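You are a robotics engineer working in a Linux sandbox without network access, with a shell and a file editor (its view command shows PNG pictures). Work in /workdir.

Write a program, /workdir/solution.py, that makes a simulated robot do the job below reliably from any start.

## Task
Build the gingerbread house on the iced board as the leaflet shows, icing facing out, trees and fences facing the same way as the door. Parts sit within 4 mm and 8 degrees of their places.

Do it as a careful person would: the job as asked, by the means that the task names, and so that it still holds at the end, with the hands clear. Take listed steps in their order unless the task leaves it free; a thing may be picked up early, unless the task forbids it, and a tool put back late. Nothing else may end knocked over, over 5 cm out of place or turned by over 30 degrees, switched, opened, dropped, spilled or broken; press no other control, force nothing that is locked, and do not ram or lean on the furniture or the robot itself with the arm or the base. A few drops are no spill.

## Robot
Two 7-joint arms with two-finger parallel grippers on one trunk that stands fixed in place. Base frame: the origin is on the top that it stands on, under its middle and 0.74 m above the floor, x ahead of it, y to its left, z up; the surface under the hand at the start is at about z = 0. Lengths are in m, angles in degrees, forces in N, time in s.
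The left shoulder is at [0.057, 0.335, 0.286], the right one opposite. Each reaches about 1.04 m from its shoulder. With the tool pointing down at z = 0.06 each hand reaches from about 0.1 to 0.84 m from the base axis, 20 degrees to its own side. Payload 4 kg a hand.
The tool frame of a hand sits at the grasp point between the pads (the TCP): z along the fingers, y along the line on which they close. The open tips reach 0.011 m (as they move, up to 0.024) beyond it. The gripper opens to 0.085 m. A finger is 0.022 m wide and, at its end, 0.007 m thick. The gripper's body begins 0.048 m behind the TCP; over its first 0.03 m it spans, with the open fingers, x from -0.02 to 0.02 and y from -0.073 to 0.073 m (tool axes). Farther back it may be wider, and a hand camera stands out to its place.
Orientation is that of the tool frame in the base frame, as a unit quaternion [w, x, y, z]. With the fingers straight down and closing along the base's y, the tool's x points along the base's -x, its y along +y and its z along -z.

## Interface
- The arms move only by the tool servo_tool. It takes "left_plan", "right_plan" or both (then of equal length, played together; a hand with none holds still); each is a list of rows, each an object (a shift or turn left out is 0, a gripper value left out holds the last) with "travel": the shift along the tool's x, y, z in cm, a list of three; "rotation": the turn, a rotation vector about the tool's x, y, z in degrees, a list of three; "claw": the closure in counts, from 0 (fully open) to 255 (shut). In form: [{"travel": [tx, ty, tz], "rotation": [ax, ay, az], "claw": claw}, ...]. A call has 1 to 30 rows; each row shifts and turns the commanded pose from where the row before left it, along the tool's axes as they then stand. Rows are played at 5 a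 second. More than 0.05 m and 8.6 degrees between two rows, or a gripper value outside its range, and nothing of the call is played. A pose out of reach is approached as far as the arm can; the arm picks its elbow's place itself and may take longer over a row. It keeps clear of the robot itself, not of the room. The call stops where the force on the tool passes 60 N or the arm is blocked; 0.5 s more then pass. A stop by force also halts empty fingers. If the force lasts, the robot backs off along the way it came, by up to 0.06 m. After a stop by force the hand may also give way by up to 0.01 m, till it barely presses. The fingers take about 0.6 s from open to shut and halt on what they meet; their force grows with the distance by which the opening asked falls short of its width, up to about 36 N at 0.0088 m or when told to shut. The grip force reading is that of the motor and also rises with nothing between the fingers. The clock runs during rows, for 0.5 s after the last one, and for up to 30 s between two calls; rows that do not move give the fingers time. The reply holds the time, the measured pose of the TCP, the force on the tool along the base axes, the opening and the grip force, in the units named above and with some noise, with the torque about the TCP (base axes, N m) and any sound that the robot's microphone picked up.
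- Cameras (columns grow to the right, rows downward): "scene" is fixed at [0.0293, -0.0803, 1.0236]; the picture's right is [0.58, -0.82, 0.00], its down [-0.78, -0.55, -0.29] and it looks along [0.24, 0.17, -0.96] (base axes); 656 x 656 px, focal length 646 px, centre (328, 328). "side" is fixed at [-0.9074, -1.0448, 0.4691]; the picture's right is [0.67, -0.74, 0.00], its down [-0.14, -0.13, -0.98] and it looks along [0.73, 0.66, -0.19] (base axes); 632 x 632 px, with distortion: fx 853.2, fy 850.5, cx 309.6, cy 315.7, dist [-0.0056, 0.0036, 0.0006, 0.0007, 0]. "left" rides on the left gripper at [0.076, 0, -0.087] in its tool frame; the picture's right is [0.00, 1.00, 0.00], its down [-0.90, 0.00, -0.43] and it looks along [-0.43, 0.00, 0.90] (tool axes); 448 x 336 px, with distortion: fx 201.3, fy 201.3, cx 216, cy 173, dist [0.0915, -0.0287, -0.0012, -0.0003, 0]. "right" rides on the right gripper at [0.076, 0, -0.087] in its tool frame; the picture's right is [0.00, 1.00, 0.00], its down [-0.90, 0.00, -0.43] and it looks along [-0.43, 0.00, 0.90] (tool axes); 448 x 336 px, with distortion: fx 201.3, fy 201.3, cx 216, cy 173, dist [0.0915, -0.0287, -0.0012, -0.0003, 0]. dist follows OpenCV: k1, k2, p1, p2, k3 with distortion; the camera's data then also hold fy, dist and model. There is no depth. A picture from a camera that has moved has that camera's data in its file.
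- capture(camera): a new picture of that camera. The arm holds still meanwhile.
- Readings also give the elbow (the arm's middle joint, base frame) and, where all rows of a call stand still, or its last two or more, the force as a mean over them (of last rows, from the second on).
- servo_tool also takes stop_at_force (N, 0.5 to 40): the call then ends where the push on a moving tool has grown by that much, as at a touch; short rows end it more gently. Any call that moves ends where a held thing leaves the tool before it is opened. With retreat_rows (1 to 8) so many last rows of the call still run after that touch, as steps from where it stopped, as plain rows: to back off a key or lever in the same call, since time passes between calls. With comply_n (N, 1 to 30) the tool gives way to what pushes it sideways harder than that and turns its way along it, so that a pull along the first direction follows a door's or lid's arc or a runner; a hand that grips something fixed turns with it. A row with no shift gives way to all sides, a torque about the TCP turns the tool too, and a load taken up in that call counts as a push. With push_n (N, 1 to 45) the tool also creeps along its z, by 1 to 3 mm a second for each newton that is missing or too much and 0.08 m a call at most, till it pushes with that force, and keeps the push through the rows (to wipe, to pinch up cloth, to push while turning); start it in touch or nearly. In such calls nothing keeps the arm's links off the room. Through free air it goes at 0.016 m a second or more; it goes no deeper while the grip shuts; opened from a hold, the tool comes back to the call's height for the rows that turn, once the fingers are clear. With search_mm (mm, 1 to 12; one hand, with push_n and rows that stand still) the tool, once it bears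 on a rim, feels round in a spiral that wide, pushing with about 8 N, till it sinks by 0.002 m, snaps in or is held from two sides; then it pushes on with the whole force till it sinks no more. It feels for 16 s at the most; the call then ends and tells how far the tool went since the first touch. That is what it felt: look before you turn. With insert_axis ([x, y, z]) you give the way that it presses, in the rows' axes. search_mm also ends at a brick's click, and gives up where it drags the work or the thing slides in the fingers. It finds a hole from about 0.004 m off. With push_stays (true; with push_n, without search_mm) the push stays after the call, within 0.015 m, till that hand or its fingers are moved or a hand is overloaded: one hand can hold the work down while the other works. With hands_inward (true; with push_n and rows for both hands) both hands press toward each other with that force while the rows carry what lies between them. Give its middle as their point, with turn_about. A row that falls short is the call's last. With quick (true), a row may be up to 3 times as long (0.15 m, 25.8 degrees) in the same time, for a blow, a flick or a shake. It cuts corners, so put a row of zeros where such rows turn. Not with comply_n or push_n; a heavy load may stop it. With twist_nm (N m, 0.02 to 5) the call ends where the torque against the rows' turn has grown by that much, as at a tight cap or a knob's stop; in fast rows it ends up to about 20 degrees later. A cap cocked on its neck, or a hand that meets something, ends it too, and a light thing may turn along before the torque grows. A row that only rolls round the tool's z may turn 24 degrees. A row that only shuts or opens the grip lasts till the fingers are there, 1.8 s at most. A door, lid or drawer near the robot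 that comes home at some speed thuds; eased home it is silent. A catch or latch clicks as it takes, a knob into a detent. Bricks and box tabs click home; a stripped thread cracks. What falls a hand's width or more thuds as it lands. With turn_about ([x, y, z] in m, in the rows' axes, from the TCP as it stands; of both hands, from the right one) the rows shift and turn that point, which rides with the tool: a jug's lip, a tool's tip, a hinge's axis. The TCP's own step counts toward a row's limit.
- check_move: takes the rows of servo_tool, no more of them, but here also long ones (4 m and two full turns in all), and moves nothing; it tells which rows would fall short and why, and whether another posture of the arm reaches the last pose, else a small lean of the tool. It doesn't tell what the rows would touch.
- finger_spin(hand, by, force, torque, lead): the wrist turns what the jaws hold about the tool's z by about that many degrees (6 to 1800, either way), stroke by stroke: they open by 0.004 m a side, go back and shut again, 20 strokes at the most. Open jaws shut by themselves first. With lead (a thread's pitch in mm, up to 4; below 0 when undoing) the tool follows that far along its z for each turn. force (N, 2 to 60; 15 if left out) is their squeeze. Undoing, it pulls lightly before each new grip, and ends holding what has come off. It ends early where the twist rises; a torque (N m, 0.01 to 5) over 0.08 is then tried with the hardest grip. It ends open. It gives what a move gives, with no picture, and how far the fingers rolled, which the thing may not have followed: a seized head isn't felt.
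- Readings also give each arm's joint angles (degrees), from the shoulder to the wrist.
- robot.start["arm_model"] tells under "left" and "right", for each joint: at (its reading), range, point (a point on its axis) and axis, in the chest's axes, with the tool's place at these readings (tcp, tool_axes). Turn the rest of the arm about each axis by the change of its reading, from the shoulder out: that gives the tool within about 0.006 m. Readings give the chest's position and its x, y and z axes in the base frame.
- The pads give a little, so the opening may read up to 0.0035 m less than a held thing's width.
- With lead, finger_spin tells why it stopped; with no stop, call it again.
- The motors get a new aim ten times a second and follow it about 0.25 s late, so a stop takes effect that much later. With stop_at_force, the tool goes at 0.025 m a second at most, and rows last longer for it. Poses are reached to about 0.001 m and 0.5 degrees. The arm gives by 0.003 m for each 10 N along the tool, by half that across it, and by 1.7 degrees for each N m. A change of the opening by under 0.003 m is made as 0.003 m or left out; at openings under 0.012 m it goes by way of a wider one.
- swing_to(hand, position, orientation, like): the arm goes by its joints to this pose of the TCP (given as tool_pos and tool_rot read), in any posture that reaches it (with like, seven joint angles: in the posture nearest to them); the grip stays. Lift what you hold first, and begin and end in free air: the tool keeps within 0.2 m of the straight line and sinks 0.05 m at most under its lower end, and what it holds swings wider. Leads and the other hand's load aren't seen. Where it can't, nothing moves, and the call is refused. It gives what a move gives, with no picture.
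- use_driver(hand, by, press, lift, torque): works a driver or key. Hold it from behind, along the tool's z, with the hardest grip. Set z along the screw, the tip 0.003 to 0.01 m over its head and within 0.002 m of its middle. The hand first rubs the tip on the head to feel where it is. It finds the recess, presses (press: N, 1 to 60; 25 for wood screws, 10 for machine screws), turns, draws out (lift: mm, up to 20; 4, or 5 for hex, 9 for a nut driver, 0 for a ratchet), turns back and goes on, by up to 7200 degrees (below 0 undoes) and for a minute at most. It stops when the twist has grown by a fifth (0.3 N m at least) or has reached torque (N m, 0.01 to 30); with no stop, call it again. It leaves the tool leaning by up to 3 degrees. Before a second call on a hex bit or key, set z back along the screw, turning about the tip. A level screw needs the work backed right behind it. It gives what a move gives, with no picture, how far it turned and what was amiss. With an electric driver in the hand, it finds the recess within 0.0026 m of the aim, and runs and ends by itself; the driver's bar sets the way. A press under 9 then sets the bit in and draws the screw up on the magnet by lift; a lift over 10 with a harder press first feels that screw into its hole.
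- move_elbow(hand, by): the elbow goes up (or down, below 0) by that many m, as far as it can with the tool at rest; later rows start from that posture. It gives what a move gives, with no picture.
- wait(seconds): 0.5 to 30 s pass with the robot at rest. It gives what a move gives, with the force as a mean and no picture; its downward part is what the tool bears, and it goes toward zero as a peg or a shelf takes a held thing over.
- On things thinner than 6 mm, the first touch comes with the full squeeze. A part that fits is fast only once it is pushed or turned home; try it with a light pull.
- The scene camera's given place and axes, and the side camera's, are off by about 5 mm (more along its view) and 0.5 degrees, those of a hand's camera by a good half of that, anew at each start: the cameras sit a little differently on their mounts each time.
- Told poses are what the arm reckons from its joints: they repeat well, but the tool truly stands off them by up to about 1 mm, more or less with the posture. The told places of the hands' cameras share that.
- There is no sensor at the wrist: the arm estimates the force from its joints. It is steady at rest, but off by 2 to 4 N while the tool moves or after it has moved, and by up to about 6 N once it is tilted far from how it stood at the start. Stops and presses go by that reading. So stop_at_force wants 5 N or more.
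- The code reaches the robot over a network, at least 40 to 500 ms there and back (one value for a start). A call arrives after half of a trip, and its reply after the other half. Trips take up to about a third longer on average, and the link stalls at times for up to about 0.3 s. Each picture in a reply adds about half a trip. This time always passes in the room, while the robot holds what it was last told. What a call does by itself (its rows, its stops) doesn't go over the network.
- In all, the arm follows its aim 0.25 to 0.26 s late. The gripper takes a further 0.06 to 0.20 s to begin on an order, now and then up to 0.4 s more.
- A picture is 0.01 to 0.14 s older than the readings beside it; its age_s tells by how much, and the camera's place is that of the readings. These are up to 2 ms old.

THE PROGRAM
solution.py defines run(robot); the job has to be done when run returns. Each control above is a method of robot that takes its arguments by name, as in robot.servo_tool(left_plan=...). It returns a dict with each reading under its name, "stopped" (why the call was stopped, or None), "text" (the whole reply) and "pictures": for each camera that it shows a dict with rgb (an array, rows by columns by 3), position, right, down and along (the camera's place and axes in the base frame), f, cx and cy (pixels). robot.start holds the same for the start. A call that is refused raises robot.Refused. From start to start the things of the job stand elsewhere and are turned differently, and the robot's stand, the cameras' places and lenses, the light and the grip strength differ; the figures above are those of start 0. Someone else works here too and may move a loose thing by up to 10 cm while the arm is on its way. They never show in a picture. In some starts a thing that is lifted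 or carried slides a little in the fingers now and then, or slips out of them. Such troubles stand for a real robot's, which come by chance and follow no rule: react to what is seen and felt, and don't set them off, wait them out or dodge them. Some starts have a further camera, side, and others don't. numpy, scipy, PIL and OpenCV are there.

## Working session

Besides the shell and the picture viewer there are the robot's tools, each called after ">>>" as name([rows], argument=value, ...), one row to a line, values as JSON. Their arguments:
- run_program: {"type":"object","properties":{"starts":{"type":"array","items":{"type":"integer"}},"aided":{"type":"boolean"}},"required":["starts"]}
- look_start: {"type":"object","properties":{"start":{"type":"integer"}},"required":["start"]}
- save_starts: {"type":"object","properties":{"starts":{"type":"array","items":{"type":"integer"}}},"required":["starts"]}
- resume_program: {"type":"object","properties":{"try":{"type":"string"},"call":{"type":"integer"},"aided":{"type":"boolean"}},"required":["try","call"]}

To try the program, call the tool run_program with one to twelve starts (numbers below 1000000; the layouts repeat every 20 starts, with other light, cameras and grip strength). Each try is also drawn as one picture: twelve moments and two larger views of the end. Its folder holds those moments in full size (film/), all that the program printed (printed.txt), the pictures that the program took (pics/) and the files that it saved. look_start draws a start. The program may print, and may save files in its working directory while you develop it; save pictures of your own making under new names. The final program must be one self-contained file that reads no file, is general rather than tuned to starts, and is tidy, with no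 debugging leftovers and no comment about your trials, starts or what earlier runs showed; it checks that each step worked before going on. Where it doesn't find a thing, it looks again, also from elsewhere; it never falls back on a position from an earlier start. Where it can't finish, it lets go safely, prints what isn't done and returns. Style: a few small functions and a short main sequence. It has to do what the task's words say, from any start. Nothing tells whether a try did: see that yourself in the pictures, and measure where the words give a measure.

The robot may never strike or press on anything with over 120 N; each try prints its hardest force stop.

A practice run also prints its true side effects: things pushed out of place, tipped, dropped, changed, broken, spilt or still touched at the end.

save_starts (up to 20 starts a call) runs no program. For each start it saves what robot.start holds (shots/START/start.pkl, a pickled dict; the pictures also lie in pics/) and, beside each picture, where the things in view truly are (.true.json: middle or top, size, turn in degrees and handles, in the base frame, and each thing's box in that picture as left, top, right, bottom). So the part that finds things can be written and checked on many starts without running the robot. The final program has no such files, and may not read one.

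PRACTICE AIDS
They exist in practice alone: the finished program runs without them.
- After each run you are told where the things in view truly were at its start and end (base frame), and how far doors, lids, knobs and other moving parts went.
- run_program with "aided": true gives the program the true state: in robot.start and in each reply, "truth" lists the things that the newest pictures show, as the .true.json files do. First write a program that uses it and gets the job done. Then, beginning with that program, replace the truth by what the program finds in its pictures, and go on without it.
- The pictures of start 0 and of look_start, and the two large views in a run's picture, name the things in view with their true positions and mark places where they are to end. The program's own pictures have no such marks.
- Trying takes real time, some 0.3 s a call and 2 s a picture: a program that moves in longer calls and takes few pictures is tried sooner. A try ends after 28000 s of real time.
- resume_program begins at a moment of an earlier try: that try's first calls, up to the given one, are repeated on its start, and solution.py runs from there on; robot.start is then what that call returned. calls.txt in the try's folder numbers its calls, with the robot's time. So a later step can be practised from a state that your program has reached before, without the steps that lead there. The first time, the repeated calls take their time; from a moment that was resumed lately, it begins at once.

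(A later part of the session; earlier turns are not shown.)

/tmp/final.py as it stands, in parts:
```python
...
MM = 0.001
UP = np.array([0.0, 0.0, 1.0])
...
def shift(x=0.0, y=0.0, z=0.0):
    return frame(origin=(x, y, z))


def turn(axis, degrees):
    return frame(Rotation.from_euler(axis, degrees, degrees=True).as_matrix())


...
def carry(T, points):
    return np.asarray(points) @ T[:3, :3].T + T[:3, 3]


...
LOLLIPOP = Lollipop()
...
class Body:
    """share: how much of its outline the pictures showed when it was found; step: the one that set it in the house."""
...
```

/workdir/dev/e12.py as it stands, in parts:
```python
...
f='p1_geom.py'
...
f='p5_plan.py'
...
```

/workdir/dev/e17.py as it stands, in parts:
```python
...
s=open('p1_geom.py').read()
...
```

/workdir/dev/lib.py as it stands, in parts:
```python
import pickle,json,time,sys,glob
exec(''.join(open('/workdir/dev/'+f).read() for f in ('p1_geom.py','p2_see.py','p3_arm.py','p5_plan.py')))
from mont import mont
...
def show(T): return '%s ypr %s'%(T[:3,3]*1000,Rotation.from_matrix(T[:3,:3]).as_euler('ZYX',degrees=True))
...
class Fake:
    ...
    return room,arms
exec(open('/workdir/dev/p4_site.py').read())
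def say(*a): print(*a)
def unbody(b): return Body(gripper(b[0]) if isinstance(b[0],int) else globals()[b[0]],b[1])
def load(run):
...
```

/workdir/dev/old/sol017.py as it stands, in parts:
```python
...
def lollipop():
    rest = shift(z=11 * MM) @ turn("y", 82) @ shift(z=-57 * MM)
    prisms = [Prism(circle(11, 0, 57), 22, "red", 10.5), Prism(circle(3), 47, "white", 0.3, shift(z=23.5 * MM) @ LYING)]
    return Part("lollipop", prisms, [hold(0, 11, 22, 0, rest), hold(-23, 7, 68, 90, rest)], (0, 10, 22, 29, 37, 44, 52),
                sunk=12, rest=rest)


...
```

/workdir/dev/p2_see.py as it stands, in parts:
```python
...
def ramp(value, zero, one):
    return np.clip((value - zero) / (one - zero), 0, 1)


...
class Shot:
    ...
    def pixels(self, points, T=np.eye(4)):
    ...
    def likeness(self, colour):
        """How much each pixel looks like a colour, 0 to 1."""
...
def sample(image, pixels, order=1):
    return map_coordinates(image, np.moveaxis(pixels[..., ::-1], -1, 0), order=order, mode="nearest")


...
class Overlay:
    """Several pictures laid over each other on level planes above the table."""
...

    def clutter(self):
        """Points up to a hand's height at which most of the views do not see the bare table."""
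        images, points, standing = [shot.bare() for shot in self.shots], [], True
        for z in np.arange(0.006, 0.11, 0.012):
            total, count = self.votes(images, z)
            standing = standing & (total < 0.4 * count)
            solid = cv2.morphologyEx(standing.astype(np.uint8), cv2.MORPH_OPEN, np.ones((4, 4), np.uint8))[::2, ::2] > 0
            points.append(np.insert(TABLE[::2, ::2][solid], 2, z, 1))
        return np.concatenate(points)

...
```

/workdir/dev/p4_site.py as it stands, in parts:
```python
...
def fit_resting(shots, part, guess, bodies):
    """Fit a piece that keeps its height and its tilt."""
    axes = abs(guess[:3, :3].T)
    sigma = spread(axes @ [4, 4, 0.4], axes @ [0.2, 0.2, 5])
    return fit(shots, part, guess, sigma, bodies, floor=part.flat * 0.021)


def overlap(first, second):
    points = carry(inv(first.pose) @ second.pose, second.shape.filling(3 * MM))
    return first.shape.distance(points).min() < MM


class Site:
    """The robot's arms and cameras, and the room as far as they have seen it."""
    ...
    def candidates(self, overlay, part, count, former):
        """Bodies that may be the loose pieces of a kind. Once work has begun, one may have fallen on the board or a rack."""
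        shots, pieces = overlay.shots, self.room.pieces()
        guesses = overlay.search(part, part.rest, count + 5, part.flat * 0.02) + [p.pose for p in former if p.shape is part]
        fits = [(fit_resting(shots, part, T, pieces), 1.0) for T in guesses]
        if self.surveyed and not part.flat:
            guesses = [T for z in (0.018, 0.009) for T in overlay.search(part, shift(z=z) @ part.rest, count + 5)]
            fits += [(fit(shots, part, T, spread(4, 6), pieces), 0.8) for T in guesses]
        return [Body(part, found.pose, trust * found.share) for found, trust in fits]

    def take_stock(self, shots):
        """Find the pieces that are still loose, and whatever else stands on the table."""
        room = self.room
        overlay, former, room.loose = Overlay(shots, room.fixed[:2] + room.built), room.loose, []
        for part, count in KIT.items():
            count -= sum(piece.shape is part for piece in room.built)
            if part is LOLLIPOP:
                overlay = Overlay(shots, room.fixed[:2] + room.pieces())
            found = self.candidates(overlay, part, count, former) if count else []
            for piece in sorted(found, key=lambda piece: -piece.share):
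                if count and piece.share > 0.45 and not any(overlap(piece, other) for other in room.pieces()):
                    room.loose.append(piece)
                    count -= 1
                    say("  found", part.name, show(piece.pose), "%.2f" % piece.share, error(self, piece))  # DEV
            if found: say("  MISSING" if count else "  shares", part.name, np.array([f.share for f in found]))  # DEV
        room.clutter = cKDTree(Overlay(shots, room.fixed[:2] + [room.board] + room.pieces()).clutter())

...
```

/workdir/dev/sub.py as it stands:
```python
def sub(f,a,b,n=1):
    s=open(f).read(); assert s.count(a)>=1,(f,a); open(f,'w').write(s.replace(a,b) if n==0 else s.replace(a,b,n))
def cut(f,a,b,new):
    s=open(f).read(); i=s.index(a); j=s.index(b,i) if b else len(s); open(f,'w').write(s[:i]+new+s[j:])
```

View /workdir/v/a.png

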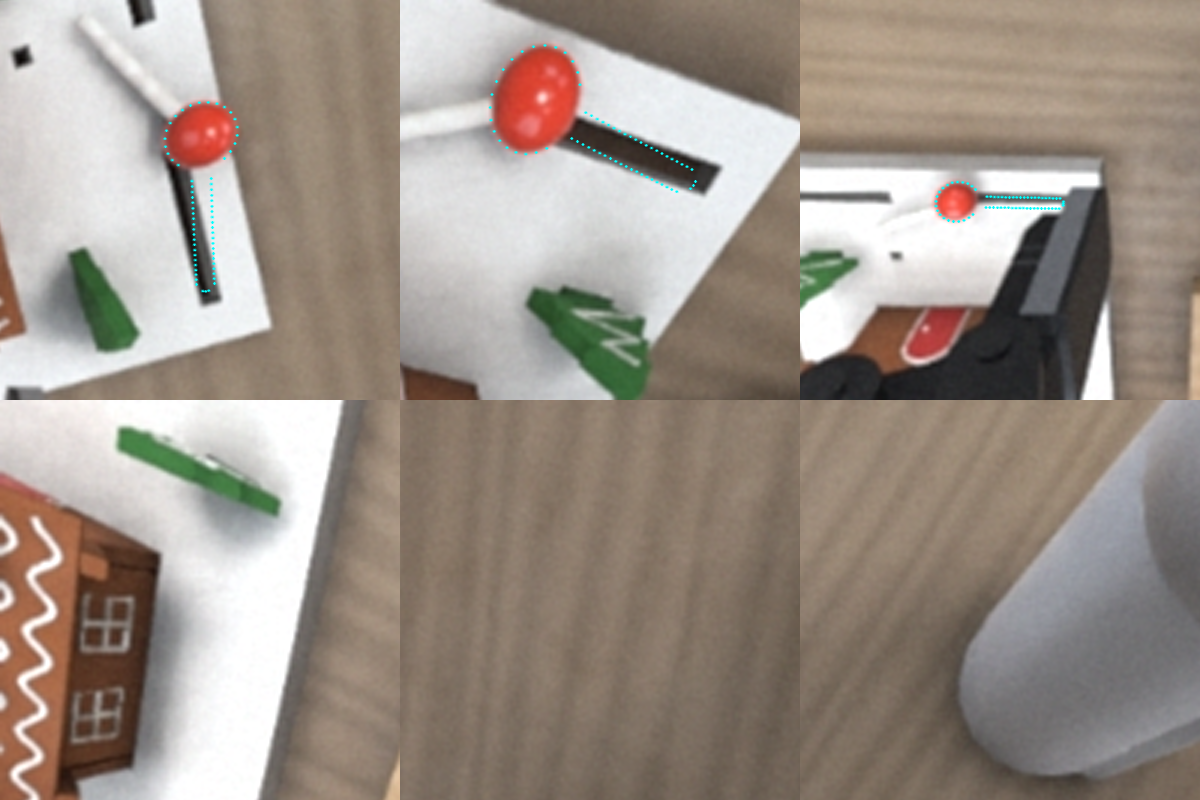

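```bash
cd /workdir/dev; cat > e24.py <<'EOF'
from sub import *
sub('p4_site.py','''def overlap(first, second):''','''def find_stick(overlay, lollipop, bodies):
    """The lollipop turned about its ball to where its stick is: faint on the board, but white, which a slot is not."""
    ball, stick, found = carry(lollipop.pose, LOLLIPOP.ball), np.outer(np.linspace(6, 40, 9) * MM, UP), []
    for a in range(0, 360, 10):
        match = fit_resting(overlay.shots, LOLLIPOP, shift(*ball) @ turn("z", a) @ shift(*-ball) @ lollipop.pose, bodies)
        found.append(Body(LOLLIPOP, match.pose, match.share * overlay.whiteness(carry(match.pose, stick))))
    return max(found, key=lambda piece: piece.share)


def overlap(first, second):''')
sub('p4_site.py','''        return [Body(part, found.pose, trust * found.share) for found, trust in fits]
''','''        found = sorted((Body(part, match.pose, trust * match.share) for match, trust in fits), key=lambda piece: -piece.share)
        return [find_stick(overlay, best, pieces) for best in found[:1]] if self.surveyed and part is LOLLIPOP else found
''')
sub('p4_site.py','''        """Bodies that may be the loose pieces of a kind. Once work has begun, one may have fallen on the board or a rack."""
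''','''        """Bodies that may be the loose pieces of a kind, the likeliest first.

        Once work has begun, one may have fallen on the board or a rack.
        """
''')
sub('p4_site.py','''            found = self.candidates(overlay, part, count, former) if count else []
            for piece in sorted(found, key=lambda piece: -piece.share):
''','''            for piece in self.candidates(overlay, part, count, former) if count else []:
''')
sub('p4_site.py','''            if found: say("  MISSING" if count else "  shares", part.name, np.array([f.share for f in found]))  # DEV
''','''            if count: say("  MISSING", part.name)  # DEV
''')
sub('p2_see.py','''    def clutter(self):''','''    def whiteness(self, points):
        """The share of these points' sightings in which they look white."""
        white = [sample(shot.likeness("white"), shot.pixels(points))[sample(clear, shot.pixels(points), 0) > 0]
                 for shot, clear in zip(self.shots, self.clear)]
        return ramp(np.concatenate(white), 0.4, 0.6).sum() / max(sum(map(len, white)), 1)

    def clutter(self):''')
EOF
python e24.py
cat > t43.py <<'EOF'
from lib import *
def error(*a): return ''
for run,a in (('050_start56',2),('049_start56',3),('046_start90',15),('034_start52',None),('034_start68',None),('029_start34',None),('033_start42',None),('034_start62',None)):
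    D,SS=load(run)
    if a is None:
        ks=[k for k,s in enumerate(SS) if s.tag=='scene' and k>20]
        if not ks: continue
        a=ks[0]-14
    S=SS[a:a+15]; pieces=[b for b in S[3].room if b.shape is not LOLLIPOP]
    site=Site(Fake(0)); site.surveyed=True; site.room.built=pieces; site.room.fixed=[unbody(b) for b in D['fixed']]
    ov=Overlay(S,site.room.fixed[:2]+pieces); t=time.process_time()
    for p in site.candidates(ov,LOLLIPOP,1,[]): print(run,show(p.pose),p.middle*1000,'%.2f'%p.share,'white %.2f'%ov.whiteness(carry(p.pose,np.outer(np.linspace(6,40,9)*MM,UP))),'%.0f s'%(time.process_time()-t))
EOF
python t43.py
```

```text
050_start56 [314.02 -73.79  20.49] ypr [101.23  80.8  -12.7 ] [300.37 -43.26  25.78] 0.63 white 1.00 13 s
049_start56 [424.37 271.13  23.36] ypr [-86.98  83.17  -0.13] [426.22 237.56  27.39] 0.89 white 0.92 12 s
046_start90 [ 355.09 -324.54    3.74] ypr [-99.99  82.13   1.45] [ 348.43 -357.41    8.38] 0.96 white 1.00 12 s
034_start52 [ 99.36 -36.05   4.85] ypr [110.15  82.04   5.13] [90.7  -3.65  9.52] 0.98 white 1.00 12 s
034_start68 [118.6  -88.3    5.33] ypr [-59.74  82.36  -0.07] [ 135.54 -117.27    9.84] 0.99 white 1.00 12 s
029_start34 [ 134.55 -153.93    4.64] ypr [-179.95   82.12    5.22] [ 101.15 -150.88    9.26] 1.00 white 1.00 12 s
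033_start42 [ 395.08 -377.29    7.32] ypr [-4.8  82.26  2.61] [ 428.35 -381.63   11.88] 0.96 white 0.99 13 s
034_start62 [ 396.11 -376.37    4.21] ypr [-4.91 82.21  2.74] [ 429.36 -380.85    8.79] 0.97 white 1.00 12 s
```

```bash
cd /workdir/dev; ./build.sh final; python unused.py; wc /workdir/solution.py; awk '{ if (length($0)>130) print NR": "length($0) }' /workdir/solution.py; cat build.sh
```

```text
1892 ../solution.py
unused def run
unused local rim eye
attrs set, never read []
undefined []
1892 lines; over 130: 0 over 120: 34 max 130
 1892 11904 93327 /workdir/solution.py
#!/bin/bash
cd /workdir/dev
if [ "$1" = final ]; then python strip.py
else cat p1_geom.py p2_see.py p3_arm.py p4_site.py p5_plan.py p6_work.py dbg.py "$@" > ../solution.py; fi
python -c "exec(open('../solution.py').read())" && wc -l ../solution.py; python -m pyflakes ../solution.py 2>/dev/null | head
```

```bash
cd /workdir; sed -n 1,420p solution.py
```

```text
"""Build the gingerbread house on the iced board.

The cameras are trued up against the board, and the pieces are found by laying their known outlines on the pictures.
Then, in the leaflet's order, one hand takes each piece with a light grip and sets it in its seat while the other
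hand's camera watches. Each piece is measured before and after it is let go, and the whole house once more at the end.
"""
from contextlib import contextmanager
from dataclasses import dataclass
from functools import lru_cache
from itertools import islice, product

import cv2
import numpy as np
from scipy.ndimage import map_coordinates
from scipy.spatial import cKDTree
from scipy.spatial.transform import Rotation

MM = 0.001
UP = np.array([0.0, 0.0, 1.0])
inv = np.linalg.inv
norm = np.linalg.norm


# ---------------------------------------------------------------- poses

def unit(v):
    return np.asarray(v, float) / (norm(v, axis=-1, keepdims=True) + 1e-12)


def frame(axes=np.eye(3), origin=(0, 0, 0)):
    T = np.eye(4)
    T[:3, :3], T[:3, 3] = axes, origin
    return T


def shift(x=0.0, y=0.0, z=0.0):
    return frame(origin=(x, y, z))


def turn(axis, degrees):
    return frame(Rotation.from_euler(axis, degrees, degrees=True).as_matrix())


def motion(twist):
    """The pose that a shift and a rotation vector stand for."""
    return frame(Rotation.from_rotvec(twist[3:]).as_matrix(), twist[:3])


def twist_of(T):
    return np.r_[T[:3, 3], Rotation.from_matrix(T[:3, :3]).as_rotvec()]


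def adjoint(T):
    R = T[:3, :3]
    return np.block([[R, np.cross(T[:3, 3], R.T).T], [np.zeros((3, 3)), R]])


def carry(T, points):
    return np.asarray(points) @ T[:3, :3].T + T[:3, 3]


def apart(A, B):
    """Distance (m) and angle (degrees) between two poses."""
    d = twist_of(inv(A) @ B)
    return norm(d[:3]), np.degrees(norm(d[3:]))


def spread(mm, degrees):
    """Six standard deviations of a pose."""
    return np.r_[np.broadcast_to(mm, 3) * MM, np.radians(np.broadcast_to(degrees, 3))]


DOWN = turn("y", 180)
LYING = turn("x", 90)


# ---------------------------------------------------------------- shapes

def rectangle(x0, x1, z0, z1):
    return [(x0, z0), (x1, z0), (x1, z1), (x0, z1)]


def circle(radius, x=0, z=0):
    angles = np.radians(np.arange(0, 360, 30))
    return np.c_[x + radius * np.cos(angles), z + radius * np.sin(angles)]


def mirrored(right_half):
    return right_half + [(-x, z) for x, z in right_half[::-1] if x]


class Prism:
    """An outline (x, z in mm, anticlockwise) drawn out along y, with rounded edges."""

    def __init__(self, outline, thickness, colour=None, radius=0.6, place=np.eye(4)):
        self.colour, self.radius, self.place = colour, radius * MM, place
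        outline = np.array(outline, float) * MM
        along = unit(np.roll(outline, -1, 0) - outline)
        self.normals = np.c_[along[:, 1], -along[:, 0]]
        before = np.roll(self.normals, 1, 0)
        mitre = (self.normals + before) / (1 + (self.normals * before).sum(1, keepdims=True))
        self.core = outline - self.radius * mitre
        self.half = thickness * MM / 2 - self.radius
        self.corners = carry(place, [[(x, y, z) for x, z in outline] for y in np.array([-0.5, 0.5]) * thickness * MM])

    def edges(self, step):
        """Rows of point, direction and the two normals that meet there, along all convex edges."""
        rows, y = [], np.array([0.0, 1.0, 0.0])
        core, normals = np.insert(self.core, 1, 0, 1), np.insert(self.normals, 1, 0, 1)
        for i, (a, b) in enumerate(zip(core, np.roll(core, -1, 0))):
            lines = [(a + s * self.half * y, b + s * self.half * y, normals[i], s * y) for s in (-1, 1)]
            if np.cross(normals[i], normals[i - 1])[1] > 0:
                lines.append((a - self.half * y, a + self.half * y, normals[i - 1], normals[i]))
            for p, q, first, second in lines:
                n = int(np.ceil(norm(q - p) / step))
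                rows += [(p + (q - p) * (k + 0.5) / n, unit(q - p), first, second) for k in range(n)]
        rows = np.array(rows) @ self.place[:3, :3].T
        rows[:, 0] += self.place[:3, 3]
        return rows

    def distance(self, points):
        """Signed distance of points from the surface."""
        p = carry(inv(self.place), points)
        side = np.roll(self.core, -1, 0) - self.core
        w = p[:, None, ::2] - self.core
        t = np.clip((w * side).sum(2) / (side * side).sum(1), 0, 1)
        across = norm(w - t[..., None] * side, axis=2).min(1)
        spans = (w[..., 1] >= 0) != (w[..., 1] >= side[:, 1])
        left = (side[:, 0] * w[..., 1] > side[:, 1] * w[..., 0]) == (side[:, 1] > 0)
        across[(spans & left).sum(1) % 2 == 1] *= -1
        d = np.c_[across, abs(p[:, 1]) - self.half]
        return norm(d.clip(0), axis=1) + d.max(1).clip(max=0) - self.radius


class Shape:
    def __init__(self, *prisms, step=2.5):
        self.prisms = prisms
        edges = [p.edges(step * MM) for p in prisms]
        self.edges = np.concatenate(edges)
        self.radii = np.concatenate([[p.radius] * len(e) for p, e in zip(prisms, edges)])
        self.colours = np.concatenate([[p.colour] * len(e) for p, e in zip(prisms, edges)])
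        self.outward = unit(self.edges[:, 2] + self.edges[:, 3])
        self.skin = self.edges[:, 0] + self.radii[:, None] * self.outward
        self.low, self.high = self.skin.min(0), self.skin.max(0)
        self.middle, self.colour = (self.low + self.high) / 2, prisms[0].colour

    def distance(self, points):
        return np.min([p.distance(points) for p in self.prisms], axis=0)

    def filling(self, step, depth=0.0):
        """A grid of points that lie at least this deep inside."""
        counts = np.round((self.high - self.low) / step).clip(1).astype(int)
        grid = self.low + (np.indices(counts).reshape(3, -1).T + 0.5) / counts * (self.high - self.low)
        return grid[self.distance(grid) < -depth]

    def probes(self, count=70):
        """Pairs of points just inside and just outside, and the colour inside."""
        pick = np.random.default_rng(0).permutation(len(self.skin))[:count]
        skin, out = self.skin[pick], self.outward[pick]
        return skin - 3.5 * MM * out, skin + 6 * MM * out, self.colours[pick]

    def rim(self, eye):
        """The outline as seen from eye: points, outward normals and colours."""
        point, along, first, second = self.edges.transpose(1, 0, 2)
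        sight = unit(point - eye)
        on = ((first * sight).sum(1) > 0) != ((second * sight).sum(1) > 0)
        out = unit(np.cross(sight, along))
        out *= np.sign((out * (first + second)).sum(1))[:, None]
        return (point + self.radii[:, None] * out)[on], out[on], along[on], self.colours[on]


class Sheet(Shape):
    """A white thing that is known by the edges in one of its faces: rows of point, outward normal and direction."""

    def __init__(self, prism, marks, margin):
        super().__init__(prism, step=20)
        self.marks, self.margin = np.array(marks).transpose(1, 0, 2), margin * MM

    def rim(self, eye):
        return (*self.marks, np.full(self.marks.shape[1], "white"))

    def probes(self, count=110):
        points, out, _ = self.marks[:, np.random.default_rng(0).permutation(self.marks.shape[1])[:count]]
        return points - self.margin * out, points + self.margin * out, np.full(len(points), "white")


def border(x, y, width, depth, sign, step=4):
    """Marks round a rectangle (mm) that is white inside (sign 1) or outside (sign -1)."""
    rows = []
    for out in np.array([(1, 0, 0), (-1, 0, 0), (0, 1, 0), (0, -1, 0)]):
        along = out[[1, 0, 2]]
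        reach, length = abs(out) @ (width, depth, 0) / 2, abs(along) @ (width, depth, 0) / 2
        for t in np.linspace(2 - length, length - 2, int(2 * length / step) + 1):
            rows.append((((x, y, 0) + out * reach + along * t) * MM, out * sign, along))
    return rows


def iced_board():
    """The origin is the middle of its top, and the fences stand at -y."""
    cuts = [(0, 35, 90.6, 97.6), (26, -52, 6.5, 6.5), (-66, -52, 19, 7.6), (66, -52, 19, 7.6),
            (-52, -94, 61, 7.6), (52, -94, 61, 7.6)]
    marks = border(0, 0, 196, 224, 1) + border(0, 35, 75.4, 82.4, 1) + [m for cut in cuts for m in border(*cut, -1)]
    return Sheet(Prism(rectangle(-98, 98, -18, 0), 224, "white"), marks, 4.2)


def leaflet():
    """The origin is the middle of its lower edge, and it leans toward +x."""
    lean = turn("y", -60.5)[:3, :3]
    marks = [np.array(m) @ lean.T for m in border(152, 0, 304, 420, 1, 8) if m[0][0] < 0.2]
    return Sheet(Prism([(0, 0), (193, 0), (150, 265)], 420, "white"), marks, 8)


class Hold:
    """An upright tool pose at a place for the pads, the width there, and the tool's leans about its closing axis.

    The finger tips stay above floor. Lengths are given in mm, and the place is that on the piece posed as in rest.
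    """

    def __init__(self, place, width, leans, floor=-1000, cost=0.0, heading=0, rest=np.eye(4)):
        self.pose = inv(rest) @ shift(*np.array(place) * MM) @ turn("z", heading) @ DOWN
        self.width, self.leans, self.floor, self.cost = width * MM, leans, floor * MM, cost


def both_ways(*leans):
    return tuple(sorted({0, *leans, *(-lean for lean in leans)}))


class Part(Shape):
    """A kind of piece, with its origin under its middle and z up as it stands in the house.

    makeshifts: holds that only serve to lay it elsewhere; sunk: how deep (mm) it sits in the board; rest: how it
    stands or lies at first.
    """

    def __init__(self, name, prisms, holds, makeshifts=(), sunk=0, rest=np.eye(4)):
        super().__init__(*prisms)
        self.name, self.holds, self.makeshifts, self.rest = name, holds, list(makeshifts), rest
        self.sunk, self.flat = sunk * MM, len(prisms) == 1 and sunk > 0


class Plate(Part):
    """A flat biscuit that stands in a rack, with its icing toward -y."""

    def __init__(self, name, right_half, places, colour="brown"):
        holds = [Hold((x, 0, z), 7, both_ways(8, 16, 30), 15, 0.3 * rank) for rank, (x, z) in enumerate(places)]
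        super().__init__(name, [Prism(mirrored(right_half), 7, colour)], holds, sunk=12, rest=shift(z=6 * MM))


def gumdrop(x, colour):
    return Prism(np.r_[circle(9, x, 15)[:7], circle(9, x, 9)[6:], [(x + 9, 9)]], 18, colour, 8.6)


class Lollipop(Part):
    """A ball on a stick. The stick is as pale as the board, so its edges are known by any contrast."""
    ball = 57 * MM * UP

    def __init__(self):
        rest = shift(z=11 * MM) @ turn("y", 82) @ shift(z=-57 * MM)
        prisms = [Prism(circle(11, 0, 57), 22, "red", 10.5), Prism(circle(3), 47, "white", 0.3, shift(z=23.5 * MM) @ LYING)]
        ball = Hold((0, 0, 11), 22, both_ways(10, 22, 29, 37, 44, 52, 59, 66), rest=rest)
        stick = Hold((-28, 0, 6), 6, both_ways(10, 20), cost=1.5, rest=rest)
        ends = [Hold((-23, -lean / 10, 7), 68, [lean], cost=3, heading=90, rest=rest) for lean in both_ways(10, 20, 30)]
        super().__init__("lollipop", prisms, [ball], [stick, *ends], 12, rest)

    def probes(self):
        ring = np.insert(circle(MM), 0, 0, 1)
        stick, side = np.outer(np.linspace(4, 39, 8) * MM, UP), np.resize([(0, 9 * MM, 0), (0, -9 * MM, 0)], (8, 3))
        inside, outside = np.r_[self.ball + 6 * ring, stick], np.r_[self.ball + 17 * ring, stick + side]
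        return inside, outside, np.repeat(["red", "white"], [len(ring), len(stick)])

    def rim(self, eye):
        centre = self.ball
        side = unit(np.cross(eye, UP))
        below = unit(np.cross(centre - eye, side))
        angles = np.radians(np.arange(40, 321, 14))[:, None]
        ball = np.cos(angles) * below * -np.sign(below[2]) + np.sin(angles) * side
        stick = [(z * MM * UP + 3 * MM * s * side, s * side, UP) for z in range(2, 44, 2) for s in (1, -1)]
        end = unit(np.cross(side, UP)) * np.sign(np.cross(side, UP) @ eye) * np.sign(eye[2])
        tip = [(2.2 * MM * unit(end + t * side), -UP, np.cross(UP, unit(end + t * side))) for t in (-0.5, 0, 0.5)]
        rows = np.r_[np.stack([centre + 11 * MM * ball, ball, np.cross(ball, unit(centre - eye))], 1), stick, tip]
        return (*rows.transpose(1, 0, 2), np.where(np.arange(len(rows)) < len(ball), "red", "any"))


class Wall(Plate):
    """Between the gables its outline is brown on brown, so the bars of its two windows count as edges too."""

    def __init__(self):
        super().__init__("wall", [(41, 0), (41, 64)], [(0, 48)])
        x, z, steps = np.array([1.0, 0, 0]), UP, (-7, -5, -3, 3, 5, 7)
        self.bars = np.array([((np.array([middle, -3.8, 36]) + bar * across + step * along) * MM, across, along)
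                              for middle in (-19.3, 19.3) for across, along, pitch in ((x, z, 10), (z, x, 11))
                              for bar in (-pitch, 0, pitch) for step in steps]).transpose(1, 0, 2)

    def rim(self, eye):
        outline = super().rim(eye)
        if unit(eye - self.middle)[1] > -0.55:
            return outline
        return [np.concatenate(pair) for pair in zip(outline, (*self.bars, np.full(self.bars.shape[1], "icing")))]


GABLE = Plate("gable", [(45, 0), (45, 46), (56.5, 56.5), (61.3, 62.2), (56.6, 66.2), (52, 61), (0, 104.7)], [(0, 82)])
WALL = Wall()
TREE = Plate("tree", [(9, 0), (9, 18), (21, 18), (14, 35), (16, 35), (9, 51), (11, 51), (0, 70)], [(0, 48), (0, 56)], "green")
FENCE = Plate("fence", [(30, 0), (30, 33), (24, 38), (18, 33), (12, 38), (6, 33), (0, 38)],
              [(0, 28), (0, 34), (-12, 34), (12, 34)])
SLAB = Part("roof slab",
            [Prism(rectangle(-59, 59, 0, 7), 66, "brown"), gumdrop(-42, "yellow"), gumdrop(0, "red"), gumdrop(42, "yellow")],
            [Hold((0, 0, 4), 66, both_ways(15, 30, 45), 1.5)],
            [Hold((0, 0, 8), 17, both_ways(12, 24), 8.5, 2, heading) for heading in (0, 45, 90, 135)])
CHIMNEY = Part("chimney", [Prism([(0, 13), (16, 0), (16, 38), (-16, 38), (-16, 0)], 22, "red")],
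               [Hold((0, 0, 27), 22, both_ways(15, 30, 45), 16), Hold((0, 0, 27), 32, both_ways(15, 30, 45), 16, 0.3, 90)])
LOLLIPOP = Lollipop()
BOARD = iced_board()
LEAFLET = leaflet()
WINDOW_WALL = Shape(Prism([(193, 0), (400, 0), (400, 1200), (150, 1200), (150, 280), (193, 280)], 3000), step=900)
UNSEEN = Shape(Prism([(-900, 0), (400, 0), (400, 280), (130, 280), (35, 115), (-900, 115)], 3000), step=900)
POST = Shape(Prism(circle(58), 70, place=shift(z=0.035) @ LYING),
             Prism([(-110, 60), (78, 60), (78, 112), (10, 112), (-120, 900), (-170, 900)], 52), step=900)


def reach_of_tips(gap):
    """How far the finger tips stand beyond the TCP at this opening."""
    return np.sqrt(0.05715 ** 2 - (gap / 2 - 0.0049) ** 2) - 0.0332


@lru_cache(None)
def gripper(gap_mm):
    """Fingers, links and palm in the tool frame."""
    y, z = gap_mm / 2, reach_of_tips(gap_mm * MM) / MM
    finger = [(y, z), (y, z - 38), (y - 1, z - 56), (y + 28, z - 60), (y + 26, z - 49), (y + 13, z - 40),
              (y + 12, z - 7), (y + 7, z)]
    inner = [(y, z - 42), (5, -78), (21, -78), (y + 16, z - 42)]
    outer = [(y + 20, z - 52), (min(y + 28, 52), -96), (63, -100), (66, -84), (y + 32, z - 51)]
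    prisms = [Prism(rectangle(-44, 44, -150, -70), 70, place=turn("z", 90))]
    for side in (90, -90):
        prisms += [Prism(outline, width, place=turn("z", side)) for outline, width in ((finger, 22), (inner, 39), (outer, 28))]
    shape = Shape(*prisms, step=7)
    shape.skin = np.r_[shape.skin, shape.filling(0.013)]
    shape.skin = shape.skin[shape.skin[:, 2] > -0.105]
    return shape


@dataclass(eq=False)
class Body:
    """share: how much of its outline the pictures showed when it was found; step: the one that set it in the house."""
    shape: Shape
    pose: np.ndarray
    share: float = 0.7
    step: object = None

    @property
    def middle(self):
        return carry(self.pose, self.shape.middle)


# ---------------------------------------------------------------- pictures

SPHERE = unit(np.indices((3, 3, 3)).reshape(3, -1).T - 1)


def ramp(value, zero, one):
    return np.clip((value - zero) / (one - zero), 0, 1)


class Camera:
    """What has been learnt about one camera: the error of its told pose and its white."""

    def __init__(self, doubt):
        self.mount, self.doubt, self.white = np.eye(4), doubt, np.ones(3)


class Shot:
    """A picture, with the grippers (bodies) and arm links (balls) as they stood."""

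    def __init__(self, data, camera, hands, balls):
        u, _, v = np.linalg.svd(np.column_stack([data["right"], data["down"], data["along"]]))
        self.told, self.camera, self.hands, self.balls = frame(u @ v, data["position"]), camera, hands, balls
        self.rgb = data["rgb"].astype(np.float32)
        self.focal = np.array([data["f"], data.get("fy", data["f"])])
        self.centre = np.array([data["cx"], data["cy"]])
        self.dist = data.get("dist", np.zeros(5))
        self.nudge, self.maps = np.eye(4), {}

    @property
    def pose(self):
        return self.told @ self.camera.mount @ self.nudge

    def pixels(self, points, T=np.eye(4)):
        q = carry(inv(self.pose) @ T, points)
        x, y = np.moveaxis((q[..., :2] / q[..., 2:].clip(1e-3)).clip(-1.7, 1.7), -1, 0)
        k1, k2, p1, p2, k3 = self.dist
        r = x * x + y * y
        s = r.clip(max=2.5)
        g = 1 + s * (k1 + s * (k2 + s * k3))
        bent = np.stack([x * g + 2 * p1 * x * y + p2 * (r + 2 * x * x), y * g + p1 * (r + 2 * y * y) + 2 * p2 * x * y], -1)
        return bent * self.focal + self.centre

    def covered(self, bodies, margin=3):
        """Mask of the pixels that these bodies or the robot may cover."""
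        mask = np.zeros(self.rgb.shape[:2], np.uint8)
        for body in list(bodies) + self.hands:
            for prism in body.shape.prisms:
                if carry(inv(self.pose) @ body.pose, prism.corners)[..., 2].max() > 0:
                    near, far = np.round(self.pixels(prism.corners, body.pose)).astype(np.int32)
                    sides = np.stack([near, np.roll(near, 1, 0), np.roll(far, 1, 0), far], 1)
                    for face in (near, far, *sides):
                        cv2.fillPoly(mask, [face], 1)
        depth = carry(inv(self.pose), self.balls[:, :3])[:, 2]
        for ball in self.balls[depth > self.balls[:, 3]]:
            cv2.fillConvexPoly(mask, cv2.convexHull(self.pixels(ball[:3] + ball[3] * SPHERE).astype(np.int32)), 1)
        mask[:2], mask[-2:], mask[:, :2], mask[:, -2:] = 1, 1, 1, 1
        return cv2.dilate(mask, np.ones((2 * margin + 1,) * 2, np.uint8))

    def hiding(self, shape, T, bodies):
        """Per pixel: 1 where a shape's outline may be hidden or mistaken, 2 where a wall's icing may be hidden too."""
        eye = self.pose[:3, 3]
        reach = norm(carry(T, shape.skin) - eye, axis=1).max()
        alike = ("red", "green") if shape is LOLLIPOP else (shape.colour,)
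        mask = self.covered([b for b in bodies if b.shape.colour in alike or norm(b.middle - eye) < reach])
        return mask + self.covered([b for b in bodies if carry(inv(T), b.middle)[1] < 0], 2) if shape is WALL else mask
```

>>> run_program(starts=[110,100,102,104,106,108])

```text
start 110: the program ran to its end; ended at 1455 s after 719 calls; force stops 0; side effects: none; picture: runs/051_start110/film.png
truly, at the start (base frame, m): iced board middle [0.404, 0.02, 0.009], turned -90.0 degrees; door gable middle [0.453, 0.205, 0.059], turned -91.0 degrees; window gable middle [0.456, 0.345, 0.059], turned -91.0 degrees; gingerbread wall middle [0.396, 0.347, 0.038], turned -91.0 degrees; biscuit tree middle [0.405, -0.136, 0.041], turned -104.0 degrees; biscuit fence middle [0.34, -0.148, 0.025], turned -104.0 degrees; gingerbread wall middle [0.393, 0.207, 0.038], turned -91.0 degrees; biscuit tree middle [0.386, -0.209, 0.041], turned -104.0 degrees; biscuit fence middle [0.315, -0.245, 0.025], turned -104.0 degrees; red lollipop middle [0.349, -0.359, 0.008], turned -11.0 degrees; roof slab middle [0.226, 0.352, 0.012], turned -136.0 degrees; roof slab middle [0.134, 0.179, 0.012], turned -106.0 degrees; biscuit chimney middle [0.475, -0.339, 0.019], turned 5.0 degrees; biscuit rack middle [0.424, 0.276, 0.009], turned -91.0 degrees; biscuit rack middle [0.357, -0.204, 0.009], turned -104.0 degrees; gingerbread leaflet middle [0.629, 0.02, 0.133], turned -90.0 degrees
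truly, at the end (base frame, m): iced board middle [0.404, 0.02, 0.009], turned -90.0 degrees; door gable middle [0.393, 0.02, 0.059], turned -90.0 degrees; window gable middle [0.484, 0.02, 0.059], turned 90.0 degrees; gingerbread wall middle [0.438, -0.022, 0.038], turned 0.0 degrees; biscuit tree middle [0.352, 0.086, 0.041], turned -90.0 degrees; biscuit fence middle [0.31, 0.073, 0.025], turned -90.0 degrees; gingerbread wall middle [0.439, 0.062, 0.038], turned -180.0 degrees; biscuit tree middle [0.352, -0.046, 0.041], turned -90.0 degrees; biscuit fence middle [0.309, -0.031, 0.025], turned -90.0 degrees; red lollipop middle [0.352, -0.006, 0.04], turned 59.0 degrees; roof slab middle [0.439, -0.014, 0.098], turned -90.0 degrees; roof slab middle [0.439, 0.054, 0.098], turned -90.0 degrees; biscuit chimney middle [0.44, 0.02, 0.128], turned 90.0 degrees; piston rod middle [0.275, -0.49, 0.05], turned -90.0 degrees; white piston middle [0.275, -0.73, 0.014], turned -90.0 degrees; press foot middle [0.365, -0.62, 0.013], turned -90.0 degrees
left roof slab: the roof slab is not where it was
The house is built.

start 100: the program ran to its end; ended at 1366 s after 651 calls; force stops 0; side effects: none; picture: runs/051_start100/film.png
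truly, at the start (base frame, m): iced board middle [0.346, 0.009, 0.009], turned -92.0 degrees; door gable middle [0.467, 0.25, 0.059], turned -86.0 degrees; window gable middle [0.458, 0.39, 0.059], turned -86.0 degrees; gingerbread wall middle [0.398, 0.386, 0.038], turned -86.0 degrees; biscuit tree middle [0.42, -0.169, 0.041], turned -115.0 degrees; biscuit fence middle [0.353, -0.169, 0.025], turned -115.0 degrees; gingerbread wall middle [0.407, 0.247, 0.038], turned -86.0 degrees; biscuit tree middle [0.387, -0.238, 0.041], turned -115.0 degrees; biscuit fence middle [0.311, -0.26, 0.025], turned -115.0 degrees; red lollipop middle [0.184, -0.1, 0.008], turned 176.0 degrees; roof slab middle [0.218, 0.361, 0.012], turned -126.0 degrees; roof slab middle [0.193, 0.206, 0.012], turned -164.0 degrees; biscuit chimney middle [0.487, -0.165, 0.019], turned -147.0 degrees; gingerbread leaflet middle [0.629, 0.02, 0.133], turned -90.0 degrees; biscuit rack middle [0.433, 0.318, 0.009], turned -86.0 degrees; biscuit rack middle [0.359, -0.227, 0.009], turned -115.0 degrees
truly, at the end (base frame, m): iced board middle [0.346, 0.009, 0.009], turned -92.0 degrees; door gable middle [0.336, 0.01, 0.059], turned -93.0 degrees; window gable middle [0.427, 0.005, 0.059], turned 88.0 degrees; gingerbread wall middle [0.38, -0.034, 0.038], turned -2.0 degrees; biscuit tree middle [0.297, 0.077, 0.041], turned -92.0 degrees; biscuit fence middle [0.255, 0.065, 0.025], turned -92.0 degrees; gingerbread wall middle [0.384, 0.049, 0.038], turned 178.0 degrees; biscuit tree middle [0.292, -0.054, 0.041], turned -92.0 degrees; biscuit fence middle [0.25, -0.038, 0.025], turned -92.0 degrees; red lollipop middle [0.294, -0.014, 0.04], turned 57.0 degrees; roof slab middle [0.381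, -0.027, 0.098], turned -93.0 degrees; roof slab middle [0.383, 0.042, 0.098], turned 87.0 degrees; biscuit chimney middle [0.383, 0.008, 0.128], turned -93.0 degrees; piston rod middle [0.275, -0.49, 0.05], turned -90.0 degrees; white piston middle [0.275, -0.73, 0.014], turned -90.0 degrees; press foot middle [0.365, -0.62, 0.013], turned -90.0 degrees
The house is built.

start 102: the program ran to its end; ended at 1331 s after 685 calls; force stops 0; side effects: none; picture: runs/051_start102/film.png
truly, at the start (base frame, m): iced board middle [0.228, -0.131, 0.009], turned -97.0 degrees; door gable middle [0.353, 0.076, 0.059], turned -96.0 degrees; window gable middle [0.367, 0.216, 0.059], turned -96.0 degrees; gingerbread wall middle [0.307, 0.222, 0.038], turned -96.0 degrees; biscuit tree middle [0.297, -0.314, 0.041], turned -102.0 degrees; biscuit fence middle [0.233, -0.33, 0.025], turned -102.0 degrees; gingerbread wall middle [0.293, 0.082, 0.038], turned -96.0 degrees; biscuit tree middle [0.282, -0.389, 0.041], turned -102.0 degrees; biscuit fence middle [0.213, -0.428, 0.025], turned -102.0 degrees; red lollipop middle [0.429, -0.382, 0.008], turned 82.0 degrees; roof slab middle [0.157, 0.186, 0.012], turned -88.0 degrees; roof slab middle [0.169, 0.042, 0.012], turned -83.0 degrees; biscuit chimney middle [0.056, -0.204, 0.019], turned 21.0 degrees; gingerbread leaflet middle [0.519, -0.117, 0.133], turned -92.0 degrees; biscuit rack middle [0.252, -0.385, 0.009], turned -102.0 degrees; chilled dough log middle [0.315, -0.55, 0.04], turned -90.0 degrees
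truly, at the end (base frame, m): iced board middle [0.228, -0.132, 0.009], turned -97.0 degrees; door gable middle [0.218, -0.13, 0.059], turned -97.0 degrees; window gable middle [0.308, -0.142, 0.059], turned 83.0 degrees; gingerbread wall middle [0.257, -0.178, 0.038], turned -7.0 degrees; biscuit tree middle [0.184, -0.06, 0.041], turned -97.0 degrees; biscuit fence middle [0.141, -0.068, 0.025], turned -98.0 degrees; gingerbread wall middle [0.268, -0.095, 0.038], turned 173.0 degrees; biscuit tree middle [0.168, -0.191, 0.041], turned -97.0 degrees; biscuit fence middle [0.128, -0.171, 0.025], turned -97.0 degrees; red lollipop middle [0.173, -0.151, 0.04], turned 49.0 degrees; roof slab middle [0.258, -0.17, 0.098], turned 82.0 degrees; roof slab middle [0.267, -0.102, 0.098], turned -98.0 degrees; biscuit chimney middle [0.263, -0.136, 0.128], turned 82.0 degrees; piston rod middle [0.175, -0.64, 0.05], turned -90.0 degrees; star disc middle [0.175, -0.568, 0.033], turned -90.0 degrees; clear barrel middle [0.315, -0.64, 0.05], turned -90.0 degrees
The house is built.

start 104: the program ran to its end; ended at 1423 s after 677 calls; force stops 0; side effects: none; picture: runs/051_start104/film.png
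truly, at the start (base frame, m): iced board middle [0.391, -0.034, 0.009], turned -85.0 degrees; door gable middle [0.404, 0.189, 0.059], turned -90.0 degrees; window gable middle [0.403, 0.329, 0.059], turned -90.0 degrees; gingerbread wall middle [0.343, 0.328, 0.038], turned -90.0 degrees; biscuit tree middle [0.381, -0.213, 0.041], turned -85.0 degrees; biscuit fence middle [0.324, -0.246, 0.025], turned -85.0 degrees; gingerbread wall middle [0.344, 0.188, 0.038], turned -90.0 degrees; biscuit tree middle [0.388, -0.289, 0.041], turned -85.0 degrees; biscuit fence middle [0.332, -0.346, 0.025], turned -85.0 degrees; red lollipop middle [0.513, -0.325, 0.008], turned 113.0 degrees; roof slab middle [0.242, 0.359, 0.012], turned -156.0 degrees; roof slab middle [0.23, 0.174, 0.012], turned 136.0 degrees; biscuit chimney middle [0.183, -0.325, 0.019], turned 82.0 degrees; chilled dough log middle [0.415, -0.45, 0.04], turned -90.0 degrees; biscuit rack middle [0.358, -0.294, 0.009], turned -85.0 degrees; gingerbread leaflet middle [0.629, -0.03, 0.133], turned -90.0 degrees
truly, at the end (base frame, m): iced board middle [0.391, -0.034, 0.009], turned -85.0 degrees; door gable middle [0.381, -0.035, 0.059], turned -85.0 degrees; window gable middle [0.471, -0.028, 0.059], turned 95.0 degrees; gingerbread wall middle [0.43, -0.072, 0.038], turned 5.0 degrees; biscuit tree middle [0.334, 0.026, 0.041], turned -85.0 degrees; biscuit fence middle [0.293, 0.009, 0.025], turned -85.0 degrees; gingerbread wall middle [0.423, 0.01, 0.038], turned -175.0 degrees; biscuit tree middle [0.346, -0.105, 0.041], turned -85.0 degrees; biscuit fence middle [0.303, -0.094, 0.025], turned -85.0 degrees; red lollipop middle [0.342, -0.065, 0.04], turned 62.0 degrees; roof slab middle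 [0.43, -0.066, 0.098], turned -85.0 degrees; roof slab middle [0.422, 0.003, 0.098], turned 95.0 degrees; biscuit chimney middle [0.427, -0.031, 0.128], turned 95.0 degrees; piston rod middle [0.275, -0.54, 0.05], turned -90.0 degrees; star disc middle [0.275, -0.468, 0.033], turned -90.0 degrees; parts holder middle [0.275, -0.5, 0.016], turned -90.0 degrees
The house is built.

start 106: the program ran to its end; ended at 1421 s after 722 calls; force stops 0; side effects: none; picture: runs/051_start106/film.png
truly, at the start (base frame, m): iced board middle [0.4, -0.019, 0.009], turned -88.0 degrees; door gable middle [0.468, 0.196, 0.059], turned -94.0 degrees; window gable middle [0.478, 0.336, 0.059], turned -94.0 degrees; gingerbread wall middle [0.418, 0.34, 0.038], turned -94.0 degrees; biscuit tree middle [0.39, -0.171, 0.041], turned -83.0 degrees; biscuit fence middle [0.334, -0.206, 0.025], turned -83.0 degrees; gingerbread wall middle [0.408, 0.2, 0.038], turned -94.0 degrees; biscuit tree middle [0.399, -0.246, 0.041], turned -83.0 degrees; biscuit fence middle [0.346, -0.305, 0.025], turned -83.0 degrees; red lollipop middle [0.515, -0.367, 0.008], turned -70.0 degrees; roof slab middle [0.208, 0.293, 0.012], turned 158.0 degrees; roof slab middle [0.275, 0.15, 0.012], turned -93.0 degrees; biscuit chimney middle [0.224, -0.209, 0.019], turned 50.0 degrees; biscuit rack middle [0.37, -0.252, 0.009], turned -83.0 degrees; biscuit rack middle [0.443, 0.268, 0.009], turned -94.0 degrees; chilled dough log middle [0.415, -0.45, 0.04], turned -90.0 degrees
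truly, at the end (base frame, m): iced board middle [0.4, -0.019, 0.009], turned -88.0 degrees; door gable middle [0.39, -0.019, 0.059], turned -88.0 degrees; window gable middle [0.481, -0.017, 0.059], turned 92.0 degrees; gingerbread wall middle [0.437, -0.06, 0.038], turned 2.0 degrees; biscuit tree middle [0.347, 0.045, 0.041], turned -88.0 degrees; biscuit fence middle [0.305, 0.03, 0.025], turned -88.0 degrees; gingerbread wall middle [0.434, 0.023, 0.038], turned -178.0 degrees; biscuit tree middle [0.35, -0.086, 0.041], turned -88.0 degrees; biscuit fence middle [0.308, -0.074, 0.025], turned -88.0 degrees; red lollipop middle [0.35, -0.047, 0.04], turned 63.0 degrees; roof slab middle [0.437, -0.052, 0.098], turned -89.0 degrees; roof slab middle [0.434, 0.016, 0.098], turned -89.0 degrees; biscuit chimney middle [0.435, -0.018, 0.128], turned 91.0 degrees; piston rod middle [0.275, -0.54, 0.05], turned -90.0 degrees; star disc middle [0.275, -0.468, 0.033], turned -90.0 degrees; parts holder middle [0.275, -0.5, 0.016], turned -90.0 degrees
right roof slab: the roof slab is not where it was
The house is built.

start 108: the program ran to its end; ended at 1248 s after 657 calls; force stops 0; side effects: none; picture: runs/051_start108/film.png
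truly, at the start (base frame, m): iced board middle [0.362, -0.119, 0.009], turned -89.0 degrees; door gable middle [0.464, 0.089, 0.059], turned -91.0 degrees; window gable middle [0.466, 0.229, 0.059], turned -91.0 degrees; gingerbread wall middle [0.406, 0.23, 0.038], turned -91.0 degrees; biscuit tree middle [0.415, -0.282, 0.041], turned -90.0 degrees; biscuit fence middle [0.355, -0.31, 0.025], turned -90.0 degrees; gingerbread wall middle [0.404, 0.09, 0.038], turned -91.0 degrees; biscuit tree middle [0.415, -0.358, 0.041], turned -90.0 degrees; biscuit fence middle [0.355, -0.41, 0.025], turned -90.0 degrees; red lollipop middle [0.195, -0.311, 0.008], turned -103.0 degrees; roof slab middle [0.185, 0.227, 0.012], turned -18.0 degrees; roof slab middle [0.134, 0.051, 0.012], turned 63.0 degrees; biscuit chimney middle [0.484, -0.28, 0.019], turned -174.0 degrees; chilled dough log middle [0.415, -0.55, 0.04], turned -90.0 degrees; gingerbread leaflet middle [0.617, -0.173, 0.133], turned -91.0 degrees; biscuit rack middle [0.385, -0.36, 0.009], turned -90.0 degrees
truly, at the end (base frame, m): iced board middle [0.362, -0.119, 0.009], turned -89.0 degrees; door gable middle [0.352, -0.119, 0.059], turned -89.0 degrees; window gable middle [0.442, -0.118, 0.059], turned 91.0 degrees; gingerbread wall middle [0.397, -0.16, 0.038], turned 1.0 degrees; biscuit tree middle [0.309, -0.054, 0.041], turned -89.0 degrees; biscuit fence middle [0.266, -0.069, 0.025], turned -89.0 degrees; gingerbread wall middle [0.397, -0.077, 0.038], turned -179.0 degrees; biscuit tree middle [0.311, -0.187, 0.041], turned -89.0 degrees; biscuit fence middle [0.27, -0.173, 0.025], turned -89.0 degrees; red lollipop middle [0.311, -0.147, 0.04], turned 78.0 degrees; roof slab middle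 [0.399, -0.153, 0.098], turned 91.0 degrees; roof slab middle [0.396, -0.084, 0.098], turned 91.0 degrees; biscuit chimney middle [0.396, -0.118, 0.128], turned 91.0 degrees; piston rod middle [0.275, -0.64, 0.05], turned -90.0 degrees; star disc middle [0.275, -0.568, 0.033], turned -90.0 degrees; parts holder middle [0.275, -0.6, 0.016], turned -90.0 degrees
The house is built.
```

```bash
cd /workdir; ls runs/051_start110; cat runs/051_start110/printed.txt | head -20; cp solution.py dev/final_v2.py; mkdir -p dev/old/051; cp dev/p?_*.py dev/old/051/
```

```text
calls.txt
film
film.png
pics
printed.txt
solution.py
left roof slab: the roof slab is not where it was
The house is built.
```

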